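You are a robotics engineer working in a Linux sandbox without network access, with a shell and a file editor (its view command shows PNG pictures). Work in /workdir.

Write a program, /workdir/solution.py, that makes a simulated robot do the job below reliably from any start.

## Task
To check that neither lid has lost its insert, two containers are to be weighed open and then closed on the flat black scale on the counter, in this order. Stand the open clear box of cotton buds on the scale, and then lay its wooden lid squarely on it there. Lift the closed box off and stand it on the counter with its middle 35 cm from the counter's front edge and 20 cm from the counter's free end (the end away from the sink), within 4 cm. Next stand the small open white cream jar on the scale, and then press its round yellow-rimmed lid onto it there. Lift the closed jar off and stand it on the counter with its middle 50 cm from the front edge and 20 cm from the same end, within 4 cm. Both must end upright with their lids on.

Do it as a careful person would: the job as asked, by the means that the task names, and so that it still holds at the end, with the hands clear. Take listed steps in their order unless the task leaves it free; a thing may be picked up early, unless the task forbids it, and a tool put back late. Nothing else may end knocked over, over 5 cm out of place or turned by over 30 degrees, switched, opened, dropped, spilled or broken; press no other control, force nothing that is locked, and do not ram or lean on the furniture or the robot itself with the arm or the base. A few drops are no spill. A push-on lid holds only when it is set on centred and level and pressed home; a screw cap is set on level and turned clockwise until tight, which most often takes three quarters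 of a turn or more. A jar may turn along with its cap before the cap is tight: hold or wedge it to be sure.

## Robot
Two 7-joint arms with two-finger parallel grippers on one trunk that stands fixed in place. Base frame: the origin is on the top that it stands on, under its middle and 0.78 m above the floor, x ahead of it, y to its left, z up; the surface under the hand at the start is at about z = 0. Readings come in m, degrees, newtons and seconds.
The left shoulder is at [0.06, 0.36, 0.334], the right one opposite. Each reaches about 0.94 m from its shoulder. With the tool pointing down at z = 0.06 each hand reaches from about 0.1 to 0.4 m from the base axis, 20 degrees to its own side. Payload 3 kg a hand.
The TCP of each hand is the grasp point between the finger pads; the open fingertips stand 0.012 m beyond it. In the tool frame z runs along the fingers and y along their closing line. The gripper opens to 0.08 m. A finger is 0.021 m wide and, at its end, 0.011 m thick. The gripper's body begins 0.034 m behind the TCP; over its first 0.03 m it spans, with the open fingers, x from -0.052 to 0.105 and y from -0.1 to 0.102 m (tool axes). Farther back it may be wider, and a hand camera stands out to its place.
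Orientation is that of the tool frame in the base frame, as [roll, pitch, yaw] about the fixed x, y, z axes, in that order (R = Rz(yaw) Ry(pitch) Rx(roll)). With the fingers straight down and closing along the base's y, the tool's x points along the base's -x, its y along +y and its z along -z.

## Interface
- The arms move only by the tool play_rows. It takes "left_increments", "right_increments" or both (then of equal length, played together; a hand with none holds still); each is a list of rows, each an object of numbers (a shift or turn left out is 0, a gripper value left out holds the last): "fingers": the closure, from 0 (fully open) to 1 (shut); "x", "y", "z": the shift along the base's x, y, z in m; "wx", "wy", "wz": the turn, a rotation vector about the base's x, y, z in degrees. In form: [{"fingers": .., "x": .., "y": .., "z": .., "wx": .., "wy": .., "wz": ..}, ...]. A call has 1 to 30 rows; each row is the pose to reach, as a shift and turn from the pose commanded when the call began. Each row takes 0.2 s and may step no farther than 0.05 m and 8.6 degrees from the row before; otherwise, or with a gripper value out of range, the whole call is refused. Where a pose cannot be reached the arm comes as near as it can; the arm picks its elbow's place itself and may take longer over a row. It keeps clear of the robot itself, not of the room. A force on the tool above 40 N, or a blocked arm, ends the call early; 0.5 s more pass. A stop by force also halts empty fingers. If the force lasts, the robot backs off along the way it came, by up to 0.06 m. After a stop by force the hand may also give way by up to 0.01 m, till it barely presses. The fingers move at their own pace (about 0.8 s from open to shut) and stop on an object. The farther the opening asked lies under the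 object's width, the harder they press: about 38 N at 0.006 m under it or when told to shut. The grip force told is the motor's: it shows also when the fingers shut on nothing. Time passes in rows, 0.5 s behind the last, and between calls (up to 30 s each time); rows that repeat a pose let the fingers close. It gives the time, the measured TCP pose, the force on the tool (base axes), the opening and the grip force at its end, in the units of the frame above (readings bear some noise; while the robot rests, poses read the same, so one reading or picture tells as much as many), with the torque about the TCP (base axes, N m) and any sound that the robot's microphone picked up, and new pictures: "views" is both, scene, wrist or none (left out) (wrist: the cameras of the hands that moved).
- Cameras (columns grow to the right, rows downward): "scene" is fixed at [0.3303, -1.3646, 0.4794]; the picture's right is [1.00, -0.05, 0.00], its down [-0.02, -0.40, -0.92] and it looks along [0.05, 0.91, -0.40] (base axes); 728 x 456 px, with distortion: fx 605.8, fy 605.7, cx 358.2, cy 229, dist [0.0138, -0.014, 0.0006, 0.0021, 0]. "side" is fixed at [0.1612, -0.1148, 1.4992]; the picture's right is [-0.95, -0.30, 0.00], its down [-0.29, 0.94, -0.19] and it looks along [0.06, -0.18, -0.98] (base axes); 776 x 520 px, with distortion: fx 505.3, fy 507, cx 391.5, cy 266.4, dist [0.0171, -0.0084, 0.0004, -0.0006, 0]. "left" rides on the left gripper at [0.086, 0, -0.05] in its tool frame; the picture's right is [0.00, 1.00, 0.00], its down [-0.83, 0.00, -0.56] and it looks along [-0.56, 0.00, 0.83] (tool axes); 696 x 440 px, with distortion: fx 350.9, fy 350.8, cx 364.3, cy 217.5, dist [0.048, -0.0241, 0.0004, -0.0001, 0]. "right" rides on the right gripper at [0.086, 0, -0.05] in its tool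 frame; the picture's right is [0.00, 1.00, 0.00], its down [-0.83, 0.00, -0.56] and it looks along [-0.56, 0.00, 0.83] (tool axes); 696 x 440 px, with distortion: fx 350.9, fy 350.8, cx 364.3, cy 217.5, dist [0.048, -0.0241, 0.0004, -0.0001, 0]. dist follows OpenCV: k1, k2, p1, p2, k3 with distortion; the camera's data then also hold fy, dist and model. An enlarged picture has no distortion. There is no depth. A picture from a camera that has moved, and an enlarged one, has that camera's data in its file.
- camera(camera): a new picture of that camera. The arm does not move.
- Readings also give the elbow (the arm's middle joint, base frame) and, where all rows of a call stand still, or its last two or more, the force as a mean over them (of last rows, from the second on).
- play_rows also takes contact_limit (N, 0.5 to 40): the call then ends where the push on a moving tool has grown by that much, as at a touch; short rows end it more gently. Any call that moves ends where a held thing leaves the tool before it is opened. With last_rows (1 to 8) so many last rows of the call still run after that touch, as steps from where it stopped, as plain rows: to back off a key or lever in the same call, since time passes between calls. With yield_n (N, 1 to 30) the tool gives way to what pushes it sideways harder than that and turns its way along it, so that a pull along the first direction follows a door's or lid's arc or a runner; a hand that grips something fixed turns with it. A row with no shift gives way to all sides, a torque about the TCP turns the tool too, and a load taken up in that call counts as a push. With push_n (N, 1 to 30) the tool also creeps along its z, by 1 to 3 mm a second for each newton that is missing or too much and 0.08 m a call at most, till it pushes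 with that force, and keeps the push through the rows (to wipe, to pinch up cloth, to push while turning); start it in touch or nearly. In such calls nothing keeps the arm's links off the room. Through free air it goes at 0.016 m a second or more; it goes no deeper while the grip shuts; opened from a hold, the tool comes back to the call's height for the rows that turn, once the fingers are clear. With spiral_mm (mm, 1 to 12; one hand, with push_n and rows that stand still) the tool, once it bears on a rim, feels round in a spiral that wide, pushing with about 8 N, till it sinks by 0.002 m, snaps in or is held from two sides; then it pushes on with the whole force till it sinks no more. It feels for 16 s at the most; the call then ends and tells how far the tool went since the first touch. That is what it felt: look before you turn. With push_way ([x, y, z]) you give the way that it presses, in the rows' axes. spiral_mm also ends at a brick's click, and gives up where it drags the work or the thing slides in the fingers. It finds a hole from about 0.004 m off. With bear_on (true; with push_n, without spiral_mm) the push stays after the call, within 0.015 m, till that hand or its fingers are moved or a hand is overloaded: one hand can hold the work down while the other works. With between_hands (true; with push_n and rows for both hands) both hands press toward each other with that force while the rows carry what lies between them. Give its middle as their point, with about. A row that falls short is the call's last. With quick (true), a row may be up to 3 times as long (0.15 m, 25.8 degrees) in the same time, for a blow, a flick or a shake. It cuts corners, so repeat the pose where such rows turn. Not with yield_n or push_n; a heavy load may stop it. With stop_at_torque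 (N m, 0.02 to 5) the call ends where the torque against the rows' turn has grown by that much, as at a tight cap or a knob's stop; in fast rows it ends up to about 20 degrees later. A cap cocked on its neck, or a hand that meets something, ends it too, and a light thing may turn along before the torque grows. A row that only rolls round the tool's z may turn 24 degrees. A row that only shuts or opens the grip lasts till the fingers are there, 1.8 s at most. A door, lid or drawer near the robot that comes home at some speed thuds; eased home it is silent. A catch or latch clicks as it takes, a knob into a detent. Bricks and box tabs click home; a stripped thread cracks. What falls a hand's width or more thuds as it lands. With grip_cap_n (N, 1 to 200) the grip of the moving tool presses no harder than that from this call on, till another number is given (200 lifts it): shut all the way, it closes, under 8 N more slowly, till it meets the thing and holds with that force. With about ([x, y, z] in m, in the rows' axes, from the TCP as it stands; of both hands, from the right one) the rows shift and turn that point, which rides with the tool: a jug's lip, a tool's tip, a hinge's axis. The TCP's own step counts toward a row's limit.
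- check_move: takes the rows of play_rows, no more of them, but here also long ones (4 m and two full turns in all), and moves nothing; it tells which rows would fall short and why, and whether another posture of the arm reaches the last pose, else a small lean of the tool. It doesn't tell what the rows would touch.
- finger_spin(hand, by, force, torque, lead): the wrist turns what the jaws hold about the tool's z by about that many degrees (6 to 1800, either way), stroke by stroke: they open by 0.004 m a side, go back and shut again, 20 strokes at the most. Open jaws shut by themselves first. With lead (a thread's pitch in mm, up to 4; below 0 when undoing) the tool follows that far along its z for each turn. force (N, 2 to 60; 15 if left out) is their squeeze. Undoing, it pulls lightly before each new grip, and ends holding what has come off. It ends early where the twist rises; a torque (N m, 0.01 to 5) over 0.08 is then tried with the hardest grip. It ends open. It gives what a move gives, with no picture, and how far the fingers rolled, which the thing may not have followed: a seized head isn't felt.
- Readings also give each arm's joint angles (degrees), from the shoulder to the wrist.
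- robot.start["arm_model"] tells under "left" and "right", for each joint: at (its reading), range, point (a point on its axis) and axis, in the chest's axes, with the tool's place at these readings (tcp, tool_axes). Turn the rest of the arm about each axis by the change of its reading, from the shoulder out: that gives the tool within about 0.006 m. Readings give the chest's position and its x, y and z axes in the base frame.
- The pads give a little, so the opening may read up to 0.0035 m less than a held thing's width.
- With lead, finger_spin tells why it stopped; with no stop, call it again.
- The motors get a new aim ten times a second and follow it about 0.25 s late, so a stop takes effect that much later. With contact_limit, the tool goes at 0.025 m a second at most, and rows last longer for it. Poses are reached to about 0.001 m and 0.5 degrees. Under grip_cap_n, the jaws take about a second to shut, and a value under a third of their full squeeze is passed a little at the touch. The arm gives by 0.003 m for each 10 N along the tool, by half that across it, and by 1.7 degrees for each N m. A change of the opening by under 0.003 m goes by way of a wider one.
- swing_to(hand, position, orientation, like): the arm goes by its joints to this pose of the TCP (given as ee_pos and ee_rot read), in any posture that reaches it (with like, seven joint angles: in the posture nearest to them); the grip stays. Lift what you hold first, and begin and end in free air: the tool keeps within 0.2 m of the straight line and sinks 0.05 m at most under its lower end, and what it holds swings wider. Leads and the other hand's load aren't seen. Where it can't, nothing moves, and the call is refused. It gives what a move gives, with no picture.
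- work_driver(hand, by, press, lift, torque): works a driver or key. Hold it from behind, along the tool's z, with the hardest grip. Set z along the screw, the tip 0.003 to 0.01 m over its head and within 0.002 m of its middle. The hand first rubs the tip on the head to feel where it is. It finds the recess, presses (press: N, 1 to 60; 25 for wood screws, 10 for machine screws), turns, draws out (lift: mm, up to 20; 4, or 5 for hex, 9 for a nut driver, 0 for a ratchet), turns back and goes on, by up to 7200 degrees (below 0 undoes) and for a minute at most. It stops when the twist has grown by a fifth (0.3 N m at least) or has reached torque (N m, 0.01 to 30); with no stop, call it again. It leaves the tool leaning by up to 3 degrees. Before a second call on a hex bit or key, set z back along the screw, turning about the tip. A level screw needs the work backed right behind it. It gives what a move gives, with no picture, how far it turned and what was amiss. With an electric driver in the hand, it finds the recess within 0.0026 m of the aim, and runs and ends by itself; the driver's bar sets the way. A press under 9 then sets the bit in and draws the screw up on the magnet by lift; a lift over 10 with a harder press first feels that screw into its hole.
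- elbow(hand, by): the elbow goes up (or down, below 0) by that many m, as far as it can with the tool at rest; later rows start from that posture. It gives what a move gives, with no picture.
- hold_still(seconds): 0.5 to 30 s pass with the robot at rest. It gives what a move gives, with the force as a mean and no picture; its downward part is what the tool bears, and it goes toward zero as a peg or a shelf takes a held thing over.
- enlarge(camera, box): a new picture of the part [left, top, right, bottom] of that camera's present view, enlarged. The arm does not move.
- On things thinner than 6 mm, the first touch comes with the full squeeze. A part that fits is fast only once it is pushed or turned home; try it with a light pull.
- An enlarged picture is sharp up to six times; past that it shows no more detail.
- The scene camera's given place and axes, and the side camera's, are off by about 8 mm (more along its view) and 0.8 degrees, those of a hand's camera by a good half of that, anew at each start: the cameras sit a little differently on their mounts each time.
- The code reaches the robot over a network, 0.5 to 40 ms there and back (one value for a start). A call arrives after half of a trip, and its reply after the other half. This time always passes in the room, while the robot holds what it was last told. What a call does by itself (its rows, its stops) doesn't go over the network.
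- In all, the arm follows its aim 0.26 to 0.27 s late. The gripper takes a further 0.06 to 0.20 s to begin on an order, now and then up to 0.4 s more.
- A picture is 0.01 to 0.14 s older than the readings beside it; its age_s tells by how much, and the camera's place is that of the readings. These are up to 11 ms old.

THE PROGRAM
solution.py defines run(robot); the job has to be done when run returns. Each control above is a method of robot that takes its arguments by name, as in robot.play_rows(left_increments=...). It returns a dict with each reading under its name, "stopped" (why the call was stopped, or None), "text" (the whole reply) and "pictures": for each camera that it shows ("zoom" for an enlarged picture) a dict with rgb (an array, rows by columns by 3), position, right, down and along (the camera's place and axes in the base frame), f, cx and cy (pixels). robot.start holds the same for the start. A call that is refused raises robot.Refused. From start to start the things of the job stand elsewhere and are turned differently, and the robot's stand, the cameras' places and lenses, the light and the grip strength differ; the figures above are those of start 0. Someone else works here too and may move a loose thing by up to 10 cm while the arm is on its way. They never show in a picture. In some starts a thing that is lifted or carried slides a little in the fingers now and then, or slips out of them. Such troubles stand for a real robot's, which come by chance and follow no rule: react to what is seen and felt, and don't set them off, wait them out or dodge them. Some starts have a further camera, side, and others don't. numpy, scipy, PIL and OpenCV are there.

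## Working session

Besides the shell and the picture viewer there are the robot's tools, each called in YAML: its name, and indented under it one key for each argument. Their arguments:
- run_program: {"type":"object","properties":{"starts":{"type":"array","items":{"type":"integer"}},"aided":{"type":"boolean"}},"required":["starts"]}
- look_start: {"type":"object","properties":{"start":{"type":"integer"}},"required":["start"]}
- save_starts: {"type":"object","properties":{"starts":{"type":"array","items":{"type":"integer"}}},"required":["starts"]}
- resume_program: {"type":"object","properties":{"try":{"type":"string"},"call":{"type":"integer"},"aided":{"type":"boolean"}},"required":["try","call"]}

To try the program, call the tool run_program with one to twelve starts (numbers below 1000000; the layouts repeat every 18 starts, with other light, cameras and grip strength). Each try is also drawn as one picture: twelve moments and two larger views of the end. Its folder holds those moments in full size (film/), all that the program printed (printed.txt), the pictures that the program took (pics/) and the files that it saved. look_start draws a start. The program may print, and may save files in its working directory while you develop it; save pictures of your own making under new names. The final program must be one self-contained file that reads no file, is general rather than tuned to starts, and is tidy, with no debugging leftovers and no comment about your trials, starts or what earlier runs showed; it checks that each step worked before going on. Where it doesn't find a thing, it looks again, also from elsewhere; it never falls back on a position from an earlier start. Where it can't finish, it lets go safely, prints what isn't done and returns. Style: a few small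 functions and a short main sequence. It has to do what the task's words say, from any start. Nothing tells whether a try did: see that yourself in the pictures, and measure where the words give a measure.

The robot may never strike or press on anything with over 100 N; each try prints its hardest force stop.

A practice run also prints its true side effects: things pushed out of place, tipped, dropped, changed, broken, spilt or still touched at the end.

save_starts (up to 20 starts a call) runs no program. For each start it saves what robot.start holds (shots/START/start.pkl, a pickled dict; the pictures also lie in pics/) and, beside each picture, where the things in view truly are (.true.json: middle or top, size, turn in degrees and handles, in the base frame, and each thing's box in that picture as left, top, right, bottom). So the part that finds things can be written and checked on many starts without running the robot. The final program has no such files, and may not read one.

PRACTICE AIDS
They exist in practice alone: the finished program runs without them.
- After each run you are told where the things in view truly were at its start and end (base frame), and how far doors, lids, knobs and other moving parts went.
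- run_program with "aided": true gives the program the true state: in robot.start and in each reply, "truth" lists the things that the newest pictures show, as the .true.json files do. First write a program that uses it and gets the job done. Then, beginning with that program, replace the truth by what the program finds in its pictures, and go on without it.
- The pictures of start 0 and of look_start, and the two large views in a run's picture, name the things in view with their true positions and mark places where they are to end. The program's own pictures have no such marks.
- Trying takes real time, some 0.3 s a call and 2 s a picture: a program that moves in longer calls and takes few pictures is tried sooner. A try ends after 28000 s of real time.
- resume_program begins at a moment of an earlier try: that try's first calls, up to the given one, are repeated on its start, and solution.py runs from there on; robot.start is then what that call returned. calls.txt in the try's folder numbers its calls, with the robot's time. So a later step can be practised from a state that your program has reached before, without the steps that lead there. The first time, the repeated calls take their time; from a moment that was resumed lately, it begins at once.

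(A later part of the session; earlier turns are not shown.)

```bash
cd /workdir && sed -n 1,520p main.py
```

```text
"""Weigh a box of cotton buds and a cream jar, open and closed, and stand them at their places.

A hand's pose is [x, y, z, heading, lean]: its camera looks along the heading, and a positive lean
points the fingers that way. A thing's place is [x, y, height of its underside, yaw].
Lengths are in m and angles in degrees.
"""
import warnings
from collections import namedtuple
from contextlib import suppress
from itertools import product

import cv2
import numpy as np
from scipy import ndimage, spatial
from scipy.spatial.transform import Rotation

# A level outline: half length, half width (None for a circle) and height above the underside.
Ring = namedtuple("Ring", "a b z")
# body: the thing's size; mark: the patch that it is known by; least: the match that counts as found.
Kind = namedtuple("Kind", "body mark least")
KINDS = {
    "scale": Kind(Ring(0.15, 0.15, 0.024), Ring(0.15, 0.15, 0.024), 0.55),
    "box": Kind(Ring(0.045, 0.035, 0.04), Ring(0.036, 0.03, 0.006), 0.55),
    "wooden lid": Kind(Ring(0.046, 0.036, 0.011), Ring(0.046, 0.036, 0.011), 0.38),
    "jar": Kind(Ring(0.032, None, 0.049), Ring(0.031, None, 0.047), 0.3),
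    "yellow lid": Kind(Ring(0.036, None, 0.01), Ring(0.036, None, 0.01), 0.33),
}
OUTLINES = {
    "box": [Ring(0.0443, 0.0344, 0.002), Ring(0.0443, 0.0344, 0.04)],
    "wooden lid": [Ring(0.0453, 0.0353, 0.0043), Ring(0.0453, 0.0353, 0.011)],
    "cream": [Ring(0.031, None, 0.049)],
    "jar": [Ring(0.031, None, 0.008), Ring(0.032, None, 0.049)],
    "yellow lid": [Ring(0.0346, None, 0.001), Ring(0.0346, None, 0.0087), Ring(0.0331, None, 0.01)],
}
# The TCP lies z above the underside and off the middle by ahead (see ahead()); gap is the width that
# is held, and turn the heading's angle to the thing's length. A thing's first grip is its best.
Grip = namedtuple("Grip", "z ahead leans gap turn", defaults=[0])
GRIPS = {
    "box": [Grip(0.022, 0, (0, 15, -15), 0.0695),
            *(Grip(0.03, wall, (0, 15, -15), 0.001, turn)
              for wall, turn in ((0.044j, 90), (-0.044j, 90), (0.034j, 0), (-0.034j, 0)))],
    "wooden lid": [Grip(0.016, 0, (0,), 0.071)],
    "jar": [Grip(0.036, 0, (0, 15, -15, -25, -35, -45), 0.063),
            Grip(0.043, 0, (0, 10, -10, 20, -20, 30, -30, 40, -40, -50, -60), 0.063)],
    "yellow lid": [Grip(0.0145, 0, (0,), 0.071)],
}
PRESSES = [Grip(0.024, 0, (0, 15), 0), Grip(0.024, -0.022, (15, 30, 45), 0)]
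# A lid goes on front edge first, tipped by lean and so far above its seat, and slides that edge against
# the rim: a lid that plugs in slides forward, one that reaches round the rim slides back.
Hook = namedtuple("Hook", "edge lean above slide")
# seat: the shut lid's underside above the container's; snaps: the lid is pressed home and then holds;
# grip: on the closed container; goal: from the front edge and the free end.
Pair = namedtuple("Pair", "container lid seat hook snaps grip goal")
PAIRS = (
    # The loose wooden lid overhangs, so the closed box is taken by its end, from under the lid.
    Pair("box", "wooden lid", 0.0357, Hook(0.041, 4, 0.0013, 0.003), False,
         Grip(0.0185, 0.0405, (-50,), 0.0695), (0.35, 0.20)),
    Pair("jar", "yellow lid", 0.043, Hook(0.033, 7, 0.003, -0.003), True,
         Grip(0.046, 0, (0, 15, -15), 0.071), (0.50, 0.20)),
)
SEATS = {pair.lid: pair.seat for pair in PAIRS}
# What a thing may come to lean on when it slips from the fingers.
PROPS = [(name, "scale") for name in GRIPS] + [(pair.lid, pair.container) for pair in PAIRS]
NUDGE = Grip(0.016, 0, (0,), 0)
Plan = namedtuple("Plan", "arm grip way grasp carry")
SCALE_TOP = KINDS["scale"].body.z
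CRUISE = 0.30
# The berths to give tall things, and with them the heights to carry at, in the order of preference.
BERTHS = (0.06, 0.03, 0)
LOW, HIGH = (0.042, 0.06), (0.075, 0.1, 0.13)
LEEWAYS = ((0.06, LOW), (0.03, LOW), (0.06, HIGH), (0.03, HIGH), (0, LOW), (0, HIGH))
CELL = 0.005
UP = np.array([0, 0, 1.0, 0, 0])
COMPASS = [np.array([np.cos(angle), np.sin(angle), 0, 0]) for angle in np.radians(range(0, 360, 15))]
ROW, COLUMN = np.mgrid[:440, :696]
FINGERS = (ROW > 290) & (abs(COLUMN - 364) > 90) & (abs(COLUMN - 364) < 1.3 * ROW - 160)


class Trouble(Exception):
    """A step did not go as planned."""


# ---------------------------------------------------------------- seeing

def grid(x0, x1, y0, y1, step, z):
    return np.stack(np.meshgrid(np.arange(x0, x1, step), np.arange(y0, y1, step), [z],
                                indexing="ij"), -1)[:, :, 0]


def ramp(value, zero, one):
    return np.clip((value - zero) / (one - zero), 0, 1)


def blur(image, sigma):
    return cv2.GaussianBlur(np.ascontiguousarray(image), (0, 0), sigma)


def depth_in(ring, x, y, yaw):
    """How far points, given from the ring's middle, lie inside it."""
    if ring.b is None:
        return ring.a - np.hypot(x, y)
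    turned = (x + 1j * y) * np.exp(-1j * np.radians(yaw))
    return np.minimum(ring.a - abs(turned.real), ring.b - abs(turned.imag))


def around(place, reach):
    return place[0] - reach, place[0] + reach, place[1] - reach, place[1] + reach


class Picture:
    """A hand camera's picture, with the counter's colour scaled to 1."""

    def __init__(self, data, white, shift):
        self.rgb = data["rgb"].astype(np.float32) / white
        self.axes = np.array([data["right"], data["down"], data["along"]])
        self.place = data["position"] + shift @ self.axes
        self.f, self.centre, self.dist = data["f"], np.array([data["cx"], data["cy"]]), data["dist"]

    def project(self, points):
        seen = (points - self.place) @ self.axes.T
        xy = seen[..., :2] / np.maximum(seen[..., 2:], 1e-3)
        r2 = np.minimum((xy ** 2).sum(-1, keepdims=True), 2.5)
        return xy * (1 + self.dist[0] * r2 + self.dist[1] * r2 ** 2) * self.f + self.centre

    def sample(self, pixels, hide=FINGERS):
        rgb = np.where(hide[..., None], np.float32("nan"), self.rgb)
        return cv2.remap(rgb, pixels.astype(np.float32), None, cv2.INTER_LINEAR, borderValue=(np.nan,) * 3)

    def plan_view(self, points):
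        return self.sample(self.project(points))


def counter_colour(shots):
    pixels = np.concatenate([shot["rgb"][:280:4, ::4].reshape(-1, 3) for shot in shots])
    grey = pixels.mean(1)
    return np.median(pixels[grey >= np.median(grey)], 0).astype(np.float32)


def mount_shift(shots):
    """How far the camera sits from its given place, from where it sees the open, dark fingertips."""
    light = np.max([blur(shot["rgb"].max(2), 0.8) for shot in shots], 0)
    dark = FINGERS & (light < np.percentile(light[300:, 100:600], [4, 50]) @ [0.45, 0.55])
    labels, count = ndimage.label(ndimage.binary_opening(dark, iterations=2))
    if count < 2:
        raise Trouble("the fingertips are not seen")
    boxes = ndimage.find_objects(labels)
    left, right = sorted((boxes[i] for i in np.argsort(np.bincount(labels.ravel())[1:])[-2:]),
                         key=lambda box: box[1].start)
    corners = np.array([[left[1].stop, left[0].start], [right[1].start, right[0].start]]) - 0.5
    xy = (corners - [shots[0]["cx"], shots[0]["cy"]]) / shots[0]["f"]
    xy /= 1 + shots[0]["dist"][0] * (xy ** 2).sum(1, keepdims=True)
    return np.array([0, 0.034, 0.103]) - np.append(xy.mean(0), 1) * 0.08 / (xy[1, 0] - xy[0, 0])


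def likeness(name, view):
    """How much each pixel of a plan view looks like the named thing, from 0 to about 1.

    The box is known by the stripes of its buds; there the number is complex, at twice their yaw.
    """
    if name == "box":
        grey = view.mean(-1)
        slope = np.dot(np.stack(np.gradient(blur(grey, 0.5) - blur(grey, 1.3)), -1), [1, 1j])
        stripes = (slope / (abs(slope) + 0.006)) ** 2
        return -stripes / 0.6 * ramp(blur(grey, 1.5), 0.18, 0.33)
    r, g, b = np.moveaxis(blur(view, 0.6), -1, 0) + 0.02
    warm, red = (r - b) / r, (r - g) / r
    hue, cream = red / np.maximum(warm, 0.1), warm - 3 * abs(red - warm / 3)
    return {"scale": ramp(g, 0.55, 0.35),
            "wooden lid": ramp(warm, 0.2, 0.45) * ramp(hue, 0.24, 0.32),
            "yellow lid": ramp(warm, 0.25, 0.6) * ramp(hue, 0.4, 0.32),
            "jar": ramp(cream, 0.01, 0.08) * ramp(warm, 0.4, 0.3) * ramp(g, 0.2, 0.4)}[name]


def match(name, pictures, area, z):
    """Score and place of the best match for a thing whose underside is at z."""
    mark, step, band = KINDS[name].mark, {"scale": 0.004, "box": 0.0015}.get(name, 0.002), 0.012
    points = grid(*area, step, z + mark.z)
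    cue = np.nanmean([likeness(name, picture.plan_view(points)) for picture in pictures], 0)
    reach = int((np.hypot(mark.a, mark.b or 0) + 2 * band) / step)
    x, y = np.mgrid[-reach:reach + 1, -reach:reach + 1] * step
    found = []
    for yaw in range(-90, 90, 6) if mark.b and mark.b != mark.a else [0]:
        depth = depth_in(mark, x, y, yaw)
        inside = (depth > 0) & (depth < (0.011 if name == "yellow lid" else 1))
        border = (depth > -band) & ~inside
        turned = cue * np.exp(-2j * np.radians(yaw) * (name == "box"))
        kernel = inside / inside.sum() - border / border.sum()
        score = cv2.filter2D(np.nan_to_num(turned.real).astype(np.float32), -1, kernel)
        found.append((score.max(), np.array([*points.reshape(-1, 3)[score.argmax(), :2], z, yaw])))
    return max(found, key=lambda item: item[0])


def detect(name, pictures, area, heights, demand=1.0):
    score, place = max((match(name, pictures, area, z) for z in heights), key=lambda item: item[0])
    return place if score > demand * KINDS[name].least else None


def outline_points(rings, place=(0, 0, 0, 0)):
    """Points all round the rings of a thing at this place."""
    circle = np.exp(2j * np.pi * np.arange(48) / 48)
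    square = np.array([1, 1 + 1j, 1j, -1 + 1j, -1, -1 - 1j, -1j, 1 - 1j])
    points = [(p.real, p.imag, ring.z) for ring in rings
              for p in (ring.a * circle if ring.b is None else ring.a * square.real + 1j * ring.b * square.imag)]
    return Rotation.from_euler("z", place[3], True).apply(points) + place[:3]


def contrast(outline, rgb, on_scale):
    """A measure of colour that is higher inside the named outline than around it."""
    r, g, b = np.moveaxis(rgb, -1, 0)
    if outline == "box":
        return np.minimum(g, 0.4) if on_scale else 6 * (g - r) - g
    return g if outline == "jar" else r - b


def fit(picture, outline, place, free_z=False):
    """Refine a place so that the thing's outline lies on the picture's edges; also the share that does."""
    rings = OUTLINES[outline]
    slack = np.array([0.001, 0.001, 0.001 * free_z, 1.0 * bool(rings[0].b)])
    offsets = np.arange(-30, 30.1, 0.25)

    def hull(change):
        return spatial.ConvexHull(picture.project(outline_points(rings, place + change * slack)))

    def outside(change, pixels):
        sides = hull(change).equations
        return pixels @ sides[:, :2].T + sides[:, 2]

    for span in (7, 2, 1, 0.5):
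        shape = hull(np.zeros(4))
        corners = shape.points[np.append(shape.vertices, shape.vertices[0])]
        along = np.append(0, np.cumsum(np.linalg.norm(np.diff(corners, axis=0), axis=1)))
        spots = np.stack([np.interp(np.linspace(0, along[-1], 160), along, c) for c in corners.T], -1)
        outward = shape.equations[outside(np.zeros(4), spots).argmax(1), :2]
        rgb = picture.sample(spots[:, None] + offsets[:, None] * outward[:, None], hide=ROW < 0)
        profiles = contrast(outline, rgb, place[2] > SCALE_TOP / 2)
        drop = np.nan_to_num(-ndimage.gaussian_filter(profiles, (1, 5), order=(0, 1), mode="nearest"))
        # The edge of one bright bud must not outweigh those of two clear walls.
        edge = np.sqrt(drop.clip(0, np.percentile(drop.max(1), 30) if outline == "box" and span > 2 else 1))
        motion = np.array([-outside(change, spots).max(1) for change in np.eye(4)])
        changes = np.array(list(product(*(np.linspace(-span, span, 11) if s else [0] for s in slack))))
        index = np.round((changes @ motion - offsets[0]) * 4).astype(int).clip(0, len(offsets) - 1)
        best = edge[np.arange(len(spots)), index].sum(1).argmax()
        place = place + changes[best] * slack
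    close = drop[:, abs(offsets) < 5]
    return place, np.mean((abs(close.argmax(1) - close.shape[1] // 2) < 7) & (close.max(1) > 0))


def lock_on(picture, outline, starts, free_z):
    """The best fit that can be had from several rough places, and its share."""
    fits = [fit(picture, outline, fit(picture, outline, start, free_z)[0], free_z) for start in starts]
    return max(fits, key=lambda item: item[1])


def held_place(picture, name, gripped):
    """The place of a lid in the fingers; its height is the one it was gripped at, unless it has slid down."""
    slid = fit(picture, name, gripped, free_z=True)[0]
    return slid if slid[2] < gripped[2] - 0.0012 else fit(picture, name, gripped)[0]


def counter_corner(pictures, scale):
    """x of the counter's front edge and y of its free end: the long lines that all views agree on."""
    points = grid(scale[0] - 0.6, scale[0] + 0.35, scale[1] - 0.8, scale[1] + 0.8, 0.003, 0)
    slopes = np.abs([np.gradient(blur(picture.plan_view(points).mean(-1), 1.5)) for picture in pictures])
    across, along = np.nan_to_num(np.nanmean(slopes, 0))
    x, y = points[:, 0, 0], points[0, :, 1]
    fronts = np.median(across[:, abs(y - scale[1]) < 0.45], 1) * (x < scale[0] - 0.17)
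    front = x[fronts.argmax()]
    ends = np.percentile(along[x > front], 35, 0) * (abs(y - scale[1]) > 0.17)
    if min(fronts.max(), ends.max()) < 0.004:
        raise Trouble("the counter's edges are not seen")
    return front, y[ends.argmax()]


def stereo_points(one, other, points):
    """Points above the counter, from two pictures that were taken side by side."""
    one, other = sorted((one, other), key=lambda picture: picture.place[1])
    a, b = (picture.plan_view(points).mean(-1) * 160 for picture in (one, other))
    matcher = cv2.StereoSGBM_create(-4, 64, 5, 200, 1600, 1, 31, 12, 60, 2)
    shift = matcher.compute(*(np.nan_to_num(view).clip(0, 255).astype(np.uint8) for view in (a, b))) / 16
    row, column = np.nonzero((shift > 3) & (abs(cv2.Sobel(blur(a, 1), -1, 1, 0)) > 16))
    shift = shift[row, column]
    alike = abs(a[row, column] - blur(b, 0.8)[row, np.round(column - shift).astype(int)]) < 25
    shift = shift * (points[0, 1, 1] - points[0, 0, 1])
    rise = shift / (shift + other.place[1] - one.place[1])
    return (points[row, column] + (one.place - points[row, column]) * rise[:, None])[alike]


def without_specks(mask, least):
    labels, count = ndimage.label(ndimage.binary_dilation(mask))
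    return mask & (np.bincount(labels[mask], minlength=count + 1)[labels] >= least)


def height_map(strips, cells):
    """How high things stand on each cell, where two pairs of pictures agree; the back wall is filled in."""
    x, y = cells[:, 0, 0], cells[0, :, 1]
    points = grid(x[0], x[-1] + 0.3, y[0] - 0.3, y[-1] + 0.3, 0.0022, 0)
    clouds = [stereo_points(*pair, points) for strip in strips for pair in zip(strip, strip[1:])]
    # Close to the trunk, what stands high is the moving arm itself.
    clouds = [cloud[(cloud[:, 0] > 0.2) | (cloud[:, 2] < 0.12)] for cloud in clouds]
    bins = [np.append(x, x[-1] + CELL) - CELL / 2, np.append(y, y[-1] + CELL) - CELL / 2, np.arange(0, 0.25, 0.01)]
    hits = [np.histogramdd(cloud, bins)[0] > 0 for cloud in clouds]
    solid = np.any(hits, 0) & (sum(ndimage.maximum_filter(hit, 3).astype(int) for hit in hits) >= 2)
    heights = (without_specks(solid, 12) * (bins[2][1:] * 1.1 + 0.005)).max(2)
    votes = sum(hit[:, :, 2:].sum((1, 2)) for hit in hits)
    farthest = np.nonzero(votes > 0.3 * votes.max())[0][-1]
    wall = x[np.argmax(votes * (x > x[farthest] - 0.03))]
    heights[x > wall - 0.012] = 1
    return heights


# ---------------------------------------------------------------- moving

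def rotation(poses):
    poses = np.asarray(poses, float)
    return Rotation.from_euler("yz", np.stack([180 - poses[..., 4], poses[..., 3]], -1), True)


def dense(path, step=0.04):
    """The poses along a path after its first, in steps that one row may take."""
    legs = []
    for a, b in zip(path, path[1:]):
        count = max(np.linalg.norm((b - a)[:3]) / step, np.linalg.norm((b - a)[3:]) / 7, 1)
        legs.append(np.linspace(a, b, int(np.ceil(count)) + 1)[1:])
    return np.concatenate(legs)


def at_height(pose, z):
    return np.array([*pose[:2], z, *pose[3:]])


def ahead(pose, distance):
    """The pose shifted along its heading; the imaginary part of the distance goes to its left."""
    shift = distance * np.exp(1j * np.radians(pose[3]))
    return pose + [shift.real, shift.imag, 0, 0, 0]


def tipped(pose, hook):
    """The pose leaned back about the front edge of the lid that hangs under it."""
    moved = complex(hook.edge, -0.015) * (1 - np.exp(-1j * np.radians(hook.lean)))
    return ahead(pose, moved.real) + [0, 0, moved.imag, 0, -hook.lean]


def seen_from(pose, place):
    """Where a place lies from a pose, as the distance that ahead() takes, and how far it is turned."""
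    distance = complex(*(place[:2] - pose[:2])) / np.exp(1j * np.radians(pose[3]))
    return distance, (place[3] - pose[3] + 90) % 180 - 90


def squared(place, pose):
    """Fingers centre and square an oblong thing, so the pose that held it corrects a place near it."""
    distance, turn = seen_from(pose, place)
    if abs(distance.imag) > 0.003 or abs(turn) > 3:
        return place
    return np.array([*ahead(pose, distance.real)[:2], place[2], place[3] - turn])


def hover(pose):
    """The pose from which the hand looks at, enters and leaves a grasp."""
    return pose + 0.025 * UP - 0.05 * np.append(rotation(pose).apply([0, 0, 1]), [0, 0])


def block(*spans):
    return np.array(list(product(*(np.linspace(a, b, int((b - a) / 0.025) + 2) for a, b in spans))))


HAND = np.concatenate([
    block((-0.011, 0.011), (0.04, 0.052), (-0.034, 0.012)),
    block((-0.011, 0.011), (-0.052, -0.04), (-0.034, 0.012)),
    block((-0.032, 0.032), (-0.102, 0.102), (-0.1, -0.034)),
    block((-0.052, 0.105), (-0.04, 0.04), (-0.09, -0.034)),
    block((-0.048, 0.048), (-0.048, 0.048), (-0.25, -0.11)),
])


class Arm:
    def __init__(self, robot, name):
        self.robot, self.name, self.side = robot, name, 1 if name == "left" else -1
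        self.shoulder = np.add(robot.start["chest position"], robot.start["arm_model"][name]["point"][0])
        self.home = np.array([0.33, 0.38 * self.side, 0.48, 0, -34])
        self.white = self.shift = self.posture = self.trail = None
        self.snapped = False
        self.note(robot.start, 0)

    def note(self, reply, heading):
        """Take over the readings, with the heading counted in the turn nearest to the given one."""
        self.reply, self.gap = reply, reply[self.name + "_finger_gap"]
        self.snapped |= "heard: snap" in reply["text"]
        self.turn = Rotation.from_euler("xyz", reply[self.name + "_ee_rot"], True)
        x, y, z = self.turn.as_matrix().T
        heading += (np.degrees(np.arctan2(-y[0], y[1])) - heading + 180) % 360 - 180
        self.pose = np.array([*reply[self.name + "_ee_pos"], heading, np.degrees(np.arctan2(-x[2], -z[2]))])

    def rows(self, poses):
        rows, last = [], np.zeros(3)
        for pose in poses:
            turn = (rotation(pose) * self.turn.inv()).as_rotvec(degrees=True)
            other_way = turn * (1 - 360 / max(np.linalg.norm(turn), 1))
            last = min(turn, other_way, key=lambda option: np.linalg.norm(option - last))
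            rows.append(dict(zip(("x", "y", "z", "wx", "wy", "wz"), map(float, (*(pose - self.pose)[:3], *last)))))
        return {self.name + "_increments": rows}

    def reaches(self, path):
        return "short" not in self.robot.check_move(**self.rows(path))["text"]

    def play(self, poses, **options):
        self.note(self.robot.play_rows(**self.rows(poses), **options), self.pose[3] / 2 + poses[-1][3] / 2)
        if "left the tool" in (self.reply["stopped"] or ""):
            self.trail = None
            raise Trouble(f"the {self.name} hand lost what it held")
        return self.reply["stopped"]

    def go(self, *path, step=0.04, **options):
        poses = dense([self.pose, *path, path[-1], path[-1]], step)
        parts = np.array_split(poses, -(-len(poses) // 30))
        for part in parts:
            stopped = self.play(part, **(options if part is parts[-1] else {}))
            if stopped or np.linalg.norm((self.pose - part[-1])[:3]) > 0.02:
                raise Trouble(f"the {self.name} hand did not arrive: {stopped or 'out of reach'}")

    def settle(self, pose):
        """Correct the small error that a longer move leaves."""
        for _ in range(4):
            if np.linalg.norm((self.pose - pose)[:3]) > 0.0005:
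                self.play([pose])

    def touch(self, pose, force=4):
        """Go slowly toward a pose; tells whether something stopped the hand, twice at the same place."""
        for _ in range(4):
            start, poses = self.pose, dense([self.pose, pose], 0.002)
            if not self.play([*poses[:-20:10], *poses[-20:]], contact_limit=force):
                return False
            if np.linalg.norm((self.pose - start)[:3]) < 0.001:
                break
        return True

    def grip(self, closure):
        self.trail = None
        self.note(self.robot.play_rows(**{self.name + "_increments": [{"fingers": closure}] * 2}), self.pose[3])

    def put_back(self):
        """Take the held thing back the way it came and set it down."""
        poses = dense(self.trail)
        self.go(*poses[np.linalg.norm((poses - self.pose)[:, :3], axis=1).argmin()::-1])
        self.touch(self.trail[0] - 0.003 * UP)
        self.grip(0)

    def hook_on(self, hook, seated):
        """Bring the held lid's front edge against the rim, level the lid and let it sink under a light push."""
        low = seated + hook.above * UP
        start, end = (tipped(ahead(low, way * hook.slide), hook) for way in (-1, 1))
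        above = start + 0.008 * UP
        self.go(at_height(self.pose, max(above[2], self.pose[2] - 0.01)), above)
        self.settle(above)
        self.touch(start)
        self.play([*np.linspace(self.pose, end, 5)[1:], *np.linspace(end, ahead(low, 0.75 * hook.slide), 6)])
        self.play([self.pose] * 8, push_n=4)

    def seat(self, pair, seated):
        """Put the held lid on and press it home; where it stays up on the rim, try a little to the side."""
        self.snapped, limit = False, seated[2] + 0.002
        for shift in (0, 0.002j, -0.002j, -pair.hook.slide, pair.hook.slide, 0):
            self.hook_on(pair.hook, ahead(seated, shift))
            # The lid may have slid in the fingers, so it also counts as sunk well under where it met the rim.
            limit = max(limit, self.pose[2] - 0.0035)
            met = self.touch(at_height(self.pose, seated[2] - 0.007), 12 if pair.snaps else 3)
            if self.snapped or (met and seated[2] - 0.004 < self.pose[2] < limit):
                return
        raise Trouble(f"the {pair.lid} does not go on")

    def shoot(self, *path, step=0.04):
        self.go(*path, step=step, views="wrist")
        return self.reply["pictures"][self.name]

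    def picture(self, *path, step=0.04):
        return Picture(self.shoot(*path, step=step), self.white, self.shift)

    def azimuth(self, points):
        return np.degrees(np.arctan2(points[..., 1] - self.shoulder[1], points[..., 0] - self.shoulder[0]))

    def arc(self, a, b):
        """Poses after a, up to b, that keep their distance from the shoulder rather than cut past it."""
        poses = np.linspace(a, b, 5)
        radius = np.linspace(*(np.linalg.norm(p[:2] - self.shoulder[:2]) for p in (a, b)), 5)
        angle = np.radians(np.linspace(self.azimuth(a), self.azimuth(b), 5))
        poses[:, :2] = self.shoulder[:2] + radius[:, None] * np.stack([np.cos(angle), np.sin(angle)], -1)
        return list(poses[1:])

    def over(self, pose):
        """The way from here to above a pose, at a height that clears everything on the counter."""
        start = at_height(self.pose, max(self.pose[2], CRUISE))
        return [start, *self.arc(start, at_height(pose, max(pose[2], CRUISE)))]

    def strain(self, room, path, load=None):
        """How near a path comes to things and to the arm's limits; infinite if it is not fit to try."""
        poses = dense([path[0], *path], 0.025)
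        axes = rotation(poses).as_matrix()
        along = axes[:, :, 2]
        flange = poses[:, :3] - 0.207 * along
        out = np.cross(along, np.cross(flange - self.shoulder, along))
        wrist = flange - 0.088 * out / np.linalg.norm(out, axis=1, keepdims=True)
        span = np.linalg.norm(wrist - self.shoulder, axis=1)
        twist = abs(self.side * (poses[:, 3] - self.azimuth(flange)) + 45).max()
        if span.min() < 0.215 or span.max() > 0.695 or twist > 150:
            return np.inf
        body = HAND if load is None else np.concatenate([HAND, load])
        clear = min(room(poses[:, None, :3] + body @ axes.transpose(0, 2, 1)).min(),
                    room(wrist - [0, 0, 0.04]).min() - 0.05)
        if clear < 0.009:
            return np.inf
        return 0.03 / min(clear, 0.05) + (abs(span - 0.45).max() / 0.25) ** 4 + (twist / 150) ** 4


def cheapest(options, cost, count=None):
    """The options of finite cost, the cheapest first."""
    rated = sorted(((cost(option), option) for option in options), key=lambda item: item[0])
    return [option for price, option in rated if price < np.inf][:count]


def grasps(body, grip, place):
    """All poses of a hand that hold a thing at this place; one of free yaw (NaN) may lie any way."""
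```

```bash
cd /workdir && sed -n 520,1000p main.py
```

```text
    """All poses of a hand that hold a thing at this place; one of free yaw (NaN) may lie any way."""
    free = body.b is None or np.isnan(place[3])
    headings = np.arange(-270, 270, 15) if free else (place[3] + grip.turn) % 180 + np.arange(-360, 360, 180)
    return [ahead(np.array([*place[:2], place[2] + grip.z, heading, lean]), grip.ahead)
            for heading in headings for lean in grip.leans]


def load_points(body, grip, lean):
    """The held thing's corners in the tool's axes, with some room under it."""
    points = outline_points([body._replace(z=-0.008), body])[::1 if body.b else 4]
    pose = ahead(np.array([0, 0, grip.z, grip.turn, lean]), grip.ahead)
    return rotation(pose).inv().apply(points - pose[:3])


def vias(pose):
    """The pose itself, and poses that lead out sideways from a tight spot beside the trunk."""
    return [pose + [dx, dy, 0, 0, 0] for dx, dy in ((0, 0), (0.1, 0), (0.2, 0), (0.15, 0.06), (0.15, -0.06))]


def approaches(arm, room, pose):
    """Paths from the hand's home to a pose, the easiest first."""
    paths = [[arm.home, *arm.arc(arm.home, at_height(via, CRUISE)), via, pose] for via in vias(pose)]
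    return cheapest(paths, lambda path: arm.strain(room, path) + 2 * np.linalg.norm(path[-1] - path[-2]), 3)


def carries(arm, room, grasp, ends, load, lifts):
    """Paths that lift a thing and bring it over one of the end poses, as low and as direct as can be."""
    def path(end, via, lift, bend):
        top = at_height(grasp, grasp[2] + lift)
        via, high = at_height(via, top[2]), at_height(end, max(top[2], end[2] + 0.015))
        middle = bend * np.array(arm.arc(via, high)) + (1 - bend) * np.linspace(via, high, 5)[1:]
        middle[:, 2] = top[2], high[2], high[2], high[2]
        return [top, via, *middle, end]

    paths = [path(*choice) for choice in product(ends, vias(grasp), lifts, (0, 1))]
    return cheapest(paths, lambda p: arm.strain(room, p[:-1], load) + 20 * (p[0][2] - grasp[2])
                    + 3 * np.linalg.norm(p[1] - p[0]) + abs(p[-1][3] - grasp[3]) / 180, 4)


# ---------------------------------------------------------------- the job

class Job:
    def __init__(self, robot):
        self.robot = robot
        self.arms = [Arm(robot, "left"), Arm(robot, "right")]
        self.places, self.let_go = {}, {}
        self.pressed, self.tilted, self.tried = set(), set(), []
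        self.corner = self.cells = self.heights = None

    def seeing(self):
        """The arms whose cameras have been measured in."""
        return [arm for arm in self.arms if arm.shift is not None]

    def support(self, place):
        return SCALE_TOP * (abs(place - self.places["scale"])[:2].max() < KINDS["scale"].body.a)

    def on_pan(self, place):
        return abs(place - self.places["scale"])[:2].max() < 0.06

    def pan(self, yaw=np.nan):
        return np.array([*self.places["scale"][:2], SCALE_TOP, yaw])

    def goal(self, pair):
        front, end = self.corner
        inward = np.sign(self.places["scale"][1] - end)
        return np.array([front + pair.goal[0], end + pair.goal[1] * inward, 0, np.nan])

    def spare_place(self):
        room = self.room()
        return max((self.goal(pair) + [x, 0, 0, 0] for pair in PAIRS for x in (0, 0.12)),
                   key=lambda place: room(place[:3]))

    def covered(self, pair):
        """Whether the lid lies on top of its container, well or badly."""
        lid, container = self.places.get(pair.lid), self.places.get(pair.container)
        if lid is None or container is None:
            return lid is not None and lid[2] > self.support(lid) + pair.seat / 2
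        return depth_in(KINDS[pair.container].body, *(lid - container)[:2], container[3]) > -0.01

    def shut(self, pair):
        """Whether the lid was felt going home on the scale, and is seen to be still on."""
        return pair.lid in self.pressed and self.covered(pair) and (pair.snaps or pair.lid not in self.tilted)

    def done(self, pair):
        return self.shut(pair) and np.linalg.norm((self.places[pair.lid] - self.goal(pair))[:2]) < 0.02

    # Looking over the counter.

    def find_scale(self):
        pictures = []
        for inward in (0, 0.24):
            for arm in self.arms:
                shot = arm.shoot(arm.home - [0, inward * arm.side, 0, 0, 0])
                pictures.append(Picture(shot, counter_colour([shot]), np.zeros(3)))
                arm.go(arm.home)
            place = detect("scale", pictures, (-0.1, 0.8, -1.1, 1.1), [0])
            if place is not None:
                return place
        raise Trouble("the scale is not found")

    def sweep(self, arm, middle):
        """Two strips of pictures over the arm's share of the counter around this y."""
        stops = [y for y in middle + np.arange(-0.36, 0.49, 0.12) if -0.1 < y * arm.side < 0.86]
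        if len(stops) < 3:
            return []
        strips = [[arm.shoot(np.array([x, y, 0.46, 0, lean])) for y in order]
                  for x, lean, order in ((0.36, -45, stops), (0.46, -10, stops[::-1]))]
        arm.go(arm.home)
        if arm.shift is None:
            arm.white, arm.shift = counter_colour(sum(strips, [])), mount_shift(sum(strips, []))
        return [[Picture(shot, arm.white, arm.shift) for shot in strip] for strip in strips]

    def survey(self, offset):
        """Find the scale, the counter's edges, what stands in the way and the things of the job."""
        scale = self.places["scale"] if self.places else self.find_scale()
        self.read_survey([strip for arm in self.arms for strip in self.sweep(arm, scale[1] + offset)], scale)

    def read_survey(self, strips, scale):
        pictures = sum(strips, [])
        self.corner = counter_corner(pictures, scale)
        self.cells = grid(-0.2, 0.85, scale[1] - 0.7, scale[1] + 0.9, CELL, 0)
        self.heights = height_map(strips, self.cells)
        wall = self.cells[(self.heights == 1).all(1).argmax(), 0, 0]
        area = (self.corner[0], wall, scale[1] - 0.5, scale[1] + 0.7)
        self.places, self.let_go = {"scale": match("scale", pictures, area, 0)[1]}, {}
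        for pair in PAIRS:
            self.locate(pair.lid, pictures, area, [0, pair.seat])
            if not self.shut(pair):
                self.locate(pair.container, pictures, area, [0])
        for name, place in self.places.items():
            body = KINDS[name].body
            self.heights[self.covers(body, place, 0.02) & (self.heights < place[2] + body.z + 0.04)] = 0
            self.heights[self.covers(body, place, 0.008) & (self.heights < 1)] = 0
        self.heights *= without_specks(self.heights > 0, 8)

    def locate(self, name, pictures, area, seats):
        """Note the place of a thing that lies at one of these heights above the counter or the scale."""
        place = detect(name, pictures, area, [seat + SCALE_TOP / 2 for seat in seats])
        if place is not None:
            self.places[name] = max((match(name, pictures, around(place, 0.09), seat + self.support(place))
                                     for seat in seats), key=lambda item: item[0])[1]

    def spot(self, picture, name, guess):
        """Find a thing close up, near where it is expected, and note its place and whether it is tilted."""
        place = detect(name, [picture], around(guess, 0.15), [guess[2]], 0.6)
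        if place is None:
            raise Trouble(f"the {name} is not where it was expected")
        floor = self.support(place)
        outline = "cream" if name == "jar" and not floor else name
        # The jar's pale colour tells its place only to a centimetre.
        starts = [place] + [place + 0.01 * way for way in COMPASS[::4] if name == "jar"]
        place, share = lock_on(picture, outline, starts, free_z=name in SEATS)
        level = min(floor, floor + SEATS.get(name, 0), key=lambda z: abs(z - place[2]))
        # A loose lid that is caught on the rim stands hardly higher, but its outline fits less well.
        if abs(place[2] - level) < 0.005 and share > (0.95 if name == "wooden lid" and level > floor else 0.4):
            self.tilted.discard(name)
            place = fit(picture, outline, at_height(place, level))[0]
        elif np.linalg.norm((place - guess)[:2]) > 0.035:
            raise Trouble(f"the {name} is not seen clearly")
        elif name in SEATS:
            self.tilted.add(name)
        self.places[name] = place
        return place

    # Finding a free way.

    def covers(self, body, place, margin=0):
        return depth_in(body, self.cells[..., 0] - place[0], self.cells[..., 1] - place[1], place[3]) > -margin

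    def room(self, *skip, berth=0):
        """A function that gives the level distance from points to whatever stands higher than they.

        Tall things count as wider by the berth, and as higher: a thin spout or handle may go unseen.
        """
        heights = self.heights.copy()
        if berth:
            tall = np.maximum(heights, 0.19) * ((heights > 0.14) & (heights < 1) & (self.cells[..., 0] > 0.2))
            disc = cv2.getStructuringElement(cv2.MORPH_ELLIPSE, (2 * round(berth / CELL) + 1,) * 2)
            heights = np.maximum(heights, cv2.dilate(tall, disc))
        standing = [(KINDS[name].body, place) for name, place in self.places.items() if name not in skip]
        standing += [(Ring(0.065, None, 0.4), np.append(arm.shoulder[:2], [0, 0])) for arm in self.arms]
        for body, place in standing:
            heights = np.maximum(heights, self.covers(body, place) * (place[2] + body.z))
        layers = np.array([cv2.distanceTransform(np.uint8(heights <= z + 0.001), cv2.DIST_L2, 5)
                           for z in np.arange(0, 0.42, CELL)]).transpose(1, 2, 0) * CELL

        def distance(points):
            index = ((points - self.cells[0, 0]) / CELL + [0.5, 0.5, 0.2]).astype(int)
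            return layers[tuple(np.moveaxis(index.clip(0, np.subtract(layers.shape, 1)), -1, 0))]
        return distance

    def options(self, room, body, grip, source, target):
        """Cost, arm, grasp and end poses of the ways to move a thing, the most promising first."""
        found = []
        for arm in self.seeing():
            ends = [(arm.strain(room, [hover(end), end]), end) for end in grasps(body, grip, target)]
            for grasp in grasps(body, grip, source):
                tries = sum(np.allclose(grasp, other, 0, [0.02, 0.02, 0.01, 7, 1]) for other in self.tried)
                price = arm.strain(room, [hover(grasp), grasp]) + abs(grasp[4]) / 30
                price += tries if tries < 3 else np.inf
                fitting = sorted(((cost + abs(end[3] - grasp[3]) / 180, end) for cost, end in ends
                                  if end[4] == grasp[4] and cost + price < np.inf), key=lambda item: item[0])
                if fitting:
                    found.append((price + fitting[0][0], arm, grasp, [end for _, end in fitting[:5:2]]))
        return sorted(found, key=lambda item: item[0])

    def plan(self, name, body, grips, source, target):
        """An arm, its way to the grasp and its way on with the thing, all within its reach; or None."""
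        for grip, (berth, heights) in product(grips, LEEWAYS):
            room = self.room(name, berth=berth)
            lifts = {max(height - source[2], 0.02) for height in heights}
            for _, arm, grasp, ends in self.options(room, body, grip, source, target)[:60]:
                paths = carries(arm, room, grasp, ends, load_points(body, grip, grasp[4]), lifts)
                ways = approaches(arm, room, hover(grasp)) if paths else []
                way = next((way for way in ways if arm.reaches([*way[1:], grasp])), None)
                for carry in paths if way else []:
                    if arm.reaches([*way[1:], grasp, *carry]):
                        return Plan(arm, grip, way[1:], grasp, carry)
        return None

    # Handling.

    def pick(self, plan, name, body, below=0):
        """Look at a thing from close by and take it; False if the plan does not suit it as it lies."""
        arm, grip, way, grasp, carry = plan
        was_tilted = name in self.tilted
        self.tried.append(grasp)
        place = self.spot(arm.picture(*way), name, self.places[name])
        fresh = min(grasps(body, grip._replace(leans=[grasp[4]]), place - [0, 0, below, 0]),
                    key=lambda pose: abs(pose[3] - grasp[3]))
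        if np.any(abs(fresh - grasp)[:4] > [0.015, 0.015, 0.008, 12]) or was_tilted != (name in self.tilted):
            self.tried.pop()
            return False
        if not arm.reaches([hover(fresh), fresh, *carry]):
            return False
        arm.go(hover(fresh), (hover(fresh) + fresh) / 2 + 0.01 * UP)
        arm.settle((hover(fresh) + fresh) / 2 + 0.01 * UP)
        if arm.touch(fresh):
            raise Trouble(f"a finger met something beside the {name}")
        arm.settle(fresh)
        arm.grip(1)
        if abs(arm.gap - grip.gap) > 0.004:
            arm.grip(0)
            raise Trouble(f"the {name} is not in the fingers")
        arm.trail = [arm.pose, *carry[:-1]]
        return True

    def move(self, name, body, grips, target, below=0):
        """Carry a thing to a place; a closed container goes by its lid's name and reaches so far below it."""
        plan = self.plan(name, body, grips, self.places[name] - [0, 0, below, 0], target)
        if plan is None:
            raise Trouble(f"no hand has a free way to move the {name}")
        if self.pick(plan, name, body, below):
            arm = plan.arm
            arm.go(*plan.carry[:-1], step=0.03)
            if not arm.touch(plan.carry[-1] - 0.008 * UP):
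                self.pressed.discard(name)
                raise Trouble(f"the {name} did not meet its stand")
            arm.grip(0)
            self.let_go[name] = arm.pose
            self.tried.clear()
            self.spot(arm.picture(hover(arm.pose)), name, target + [0, 0, below, 0])

    def stroke(self, room, grip, place, slide):
        """An arm, its way and a pose at a place, from which the fingertips can slide on so far; or None."""
        poses = product(self.seeing(), grasps(Ring(0, None, 0), grip, place))
        for arm, pose in cheapest(poses, lambda c: c[0].strain(room, [hover(c[1]), c[1], c[1] + slide]), 10):
            for way in approaches(arm, room, hover(pose)):
                if arm.reaches([*way[1:], pose, pose + slide]):
                    return arm, way[1:], pose
        return None

    def slides(self, name, room):
        """Shifts that would take a flat thing to where a hand has room to grip it, the easiest first."""
        place, body = self.places[name], KINDS[name].body

        def cost(shift):
            foot = [body._replace(z=0.003)]
            clear = min(room(outline_points(foot, place + shift * part)).min() for part in (0.4, 0.7, 1))
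            if clear < 0.006 or self.support(place + 1.3 * shift) < self.support(place):
                return np.inf
            return 10 * np.linalg.norm(shift) + min(
                arm.strain(room, [hover(grasp), grasp])
                for arm in self.seeing() for grasp in grasps(body, GRIPS[name][0], place + shift))

        return cheapest([length * way for length in np.arange(0.04, 0.15, 0.02) for way in COMPASS], cost, 6)

    def drag(self, name):
        """Slide a lid out of a tight spot, under the shut fingertips."""
        room, before = self.room(name), self.places[name]
        before[2] = self.support(before)
        for shift, grip in product(self.slides(name, room), PRESSES):
            slide = np.append(shift, 0)
            if found := self.stroke(room, grip, before + 0.006 * shift / np.linalg.norm(shift), slide):
                break
        else:
            raise Trouble(f"no hand can take the {name}")
        arm, way, press = found
        was_tilted = name in self.tilted
        moved = (self.spot(arm.picture(*way), name, before) - before)[:2]
        if np.linalg.norm(moved) > 0.02 or was_tilted != (name in self.tilted):
            return
        press[:2] += moved
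        arm.grip(1)
        arm.go(press + 0.03 * UP)
        if not arm.touch(press - 0.006 * UP):
            raise Trouble(f"the {name} was not under the fingers")
        arm.play(dense([arm.pose, arm.pose + slide], 0.006), push_n=4, push_way=[0, 0, -1])
        arm.go(hover(press + slide))
        arm.grip(0)
        self.spot(arm.picture(arm.pose), name, before + shift)

    def nudge_off(self, name, prop):
        """Push a fallen thing off the prop's edge with the shut fingertips; False if it doesn't lean there."""
        place, body, edge = self.places[name], KINDS[name].body, KINDS[prop].body

        def depth(points):
            return depth_in(edge, *(points[..., :2] - self.places[prop][:2]).T, self.places[prop][3]).max()

        # The lid of a leaning, closed container stands farther out than the container's foot.
        gap = 0.03 if place[2] > SCALE_TOP else 0.004
        if depth(place) > (0 if prop == "scale" else -0.01) or depth(outline_points([body], place)) < -gap:
            return False
        away = min(COMPASS, key=lambda way: depth(place + 0.05 * way))
        slide = np.append(away, 0) * (0.1 + depth(place))
        behind = at_height(place - 0.075 * away, self.places[prop][2] + edge.z)
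        found = self.stroke(self.room(name), NUDGE, behind, slide)
        if found:
            arm, way, pose = found
            arm.go(*way)
            arm.grip(1)
            arm.touch(pose)
            arm.touch(arm.pose + slide, 8)
            self.clear_hands()
        return bool(found)

    # The steps.

    def stand_on_scale(self, pair):
        name, body, room = pair.container, KINDS[pair.container].body, self.room(pair.container)

        def later(yaw):
            """How hard it will be to take the closed container off again."""
            ways = self.options(room, body, pair.grip, self.pan(yaw), self.goal(pair))
            return ways[0][0] if ways else np.inf

        self.move(name, body, GRIPS[name], self.pan(min(range(-90, 90, 15), key=later) if body.b else 0))

    def put_lid_on(self, pair):
        body, lid, before = KINDS[pair.lid].body, self.places[pair.lid], self.places[pair.container]
        self.pressed.discard(pair.lid)
        grips = [] if pair.lid in self.tilted else GRIPS[pair.lid]
        plan = self.plan(pair.lid, body, grips, lid, before + [0, 0, pair.seat + 0.01, 0])
        if plan is None:
            return self.drag(pair.lid)
        arm, way, carry = plan.arm, plan.way, plan.carry
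        # The container is measured with the camera and heading that will bring the lid, so that errors cancel.
        look = at_height(carry[-1], before[2] + 0.1)
        container = self.spot(arm.picture(*arm.over(look), look), pair.container, before)
        if np.linalg.norm((container - before)[:2]) > 0.02:
            return
        if not self.pick(plan._replace(way=[*arm.over(way[-2]), *way[-2:]]), pair.lid, body):
            return
        hang = arm.pose[2] - self.places[pair.lid][2]
        held = held_place(arm.picture(*carry[:-1], step=0.03), pair.lid, arm.pose[:4] - [0, 0, hang, 0])
        heading = arm.pose[3]
        if body.b:
            held = squared(held, arm.pose)
            if pair.container in self.let_go:
                container = squared(container, self.let_go[pair.container])
            heading += seen_from(arm.pose, container)[1] - seen_from(arm.pose, held)[1]
        seated = np.array([*container[:2], container[2] + pair.seat + arm.pose[2] - held[2], heading, 0])
        arm.seat(pair, ahead(seated, -seen_from(arm.pose, held)[0]))
        arm.grip(0)
        self.pressed.add(pair.lid)
        del self.places[pair.container]
        self.spot(arm.picture(hover(arm.pose)), pair.lid, container + [0, 0, pair.seat, 0])

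    def move_closed(self, pair, target):
        lid = KINDS[pair.lid].body
        self.move(pair.lid, lid._replace(z=pair.seat + lid.z), [pair.grip], target, pair.seat)

    def reopen(self, pair):
        """Take off a lid that lies badly; if it was only jolted, the closed thing first goes back on the scale."""
        if pair.lid in self.pressed and self.places[pair.lid][2] < pair.seat + 0.004:
            return self.move_closed(pair, self.pan())
        self.pressed.discard(pair.lid)
        grip = GRIPS[pair.lid][0]
        self.move(pair.lid, KINDS[pair.lid].body, [grip, grip._replace(z=grip.z + 0.001, leans=(-25,))],
                  self.spare_place())

    def next_step(self, pair):
        if self.shut(pair):
            self.move_closed(pair, self.goal(pair))
        elif self.covered(pair):
            self.reopen(pair)
        elif pair.lid not in self.places or pair.container not in self.places:
            raise Trouble(f"the {pair.container} or its lid is not found")
        elif self.on_pan(self.places[pair.container]):
            self.put_lid_on(pair)
        else:
            self.stand_on_scale(pair)

    def park(self, arm):
        """Take an empty hand home by a free way, and give its arm the posture that it began with."""
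        rooms = (self.room(*KINDS, berth=berth) for berth in BERTHS)
        ways = (way[-2::-1] for room in rooms for way in approaches(arm, room, arm.pose))
        arm.go(*next((way for way in ways if arm.reaches(way)), arm.over(arm.home)))
        turn = rotation(arm.home).as_euler("xyz", True)
        arm.note(self.robot.swing_to(hand=arm.name, position=arm.home[:3].tolist(), orientation=turn.tolist(),
                                     like=arm.posture), 0)

    def clear_hands(self):
        """Put back whatever is still held, and take the hands home."""
        for arm in self.arms:
            if arm.posture is None and arm.pose[2] < 0.4:
                arm.go(arm.pose + [-0.04, 0, 0.42 - arm.pose[2], 0, 0])
        for arm in sorted(self.arms, key=lambda arm: -arm.side * arm.pose[1]):
            if arm.trail:
                arm.put_back()
            if arm.pose[2] < 0.07 or arm.gap < 0.078:
                arm.go(hover(arm.pose))
            if arm.gap < 0.078:
                arm.grip(0)
            if arm.posture is None or self.heights is None:
                arm.go(arm.home)
                arm.posture = list(arm.reply[arm.name + "_joint angles"])
            elif np.linalg.norm((arm.pose - arm.home)[:3]) > 0.02:
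                self.park(arm)

    def work(self, offset):
        """Look over the counter and do what is left to do; True if nothing was."""
        self.clear_hands()
        self.survey(offset)
        if any(self.nudge_off(name, prop) for name, prop in PROPS if {name, prop} <= set(self.places)):
            self.survey(offset)
        todo = [pair for pair in PAIRS if not self.done(pair)]
        for pair in todo:
            for _ in range(10):
                if not self.done(pair):
                    self.next_step(pair)
                    self.clear_hands()
            if not self.done(pair):
                raise Trouble(f"the {pair.container} does not stay as it is put")
        return not todo


def run(robot):
    warnings.simplefilter("ignore")
    job = Job(robot)
    for offset in (0, 0.06, -0.04) * 4:
        try:
            if job.work(offset):
                print("Both containers were weighed open and closed, and stand shut at their places.")
                return
        except (Trouble, robot.Refused) as trouble:
            print(f"Looking again: {trouble}.")
    with suppress(Trouble, robot.Refused):
        job.clear_hands()
    print("Not done:", ", ".join(pair.container for pair in PAIRS if not job.done(pair)) or "the last check")
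```

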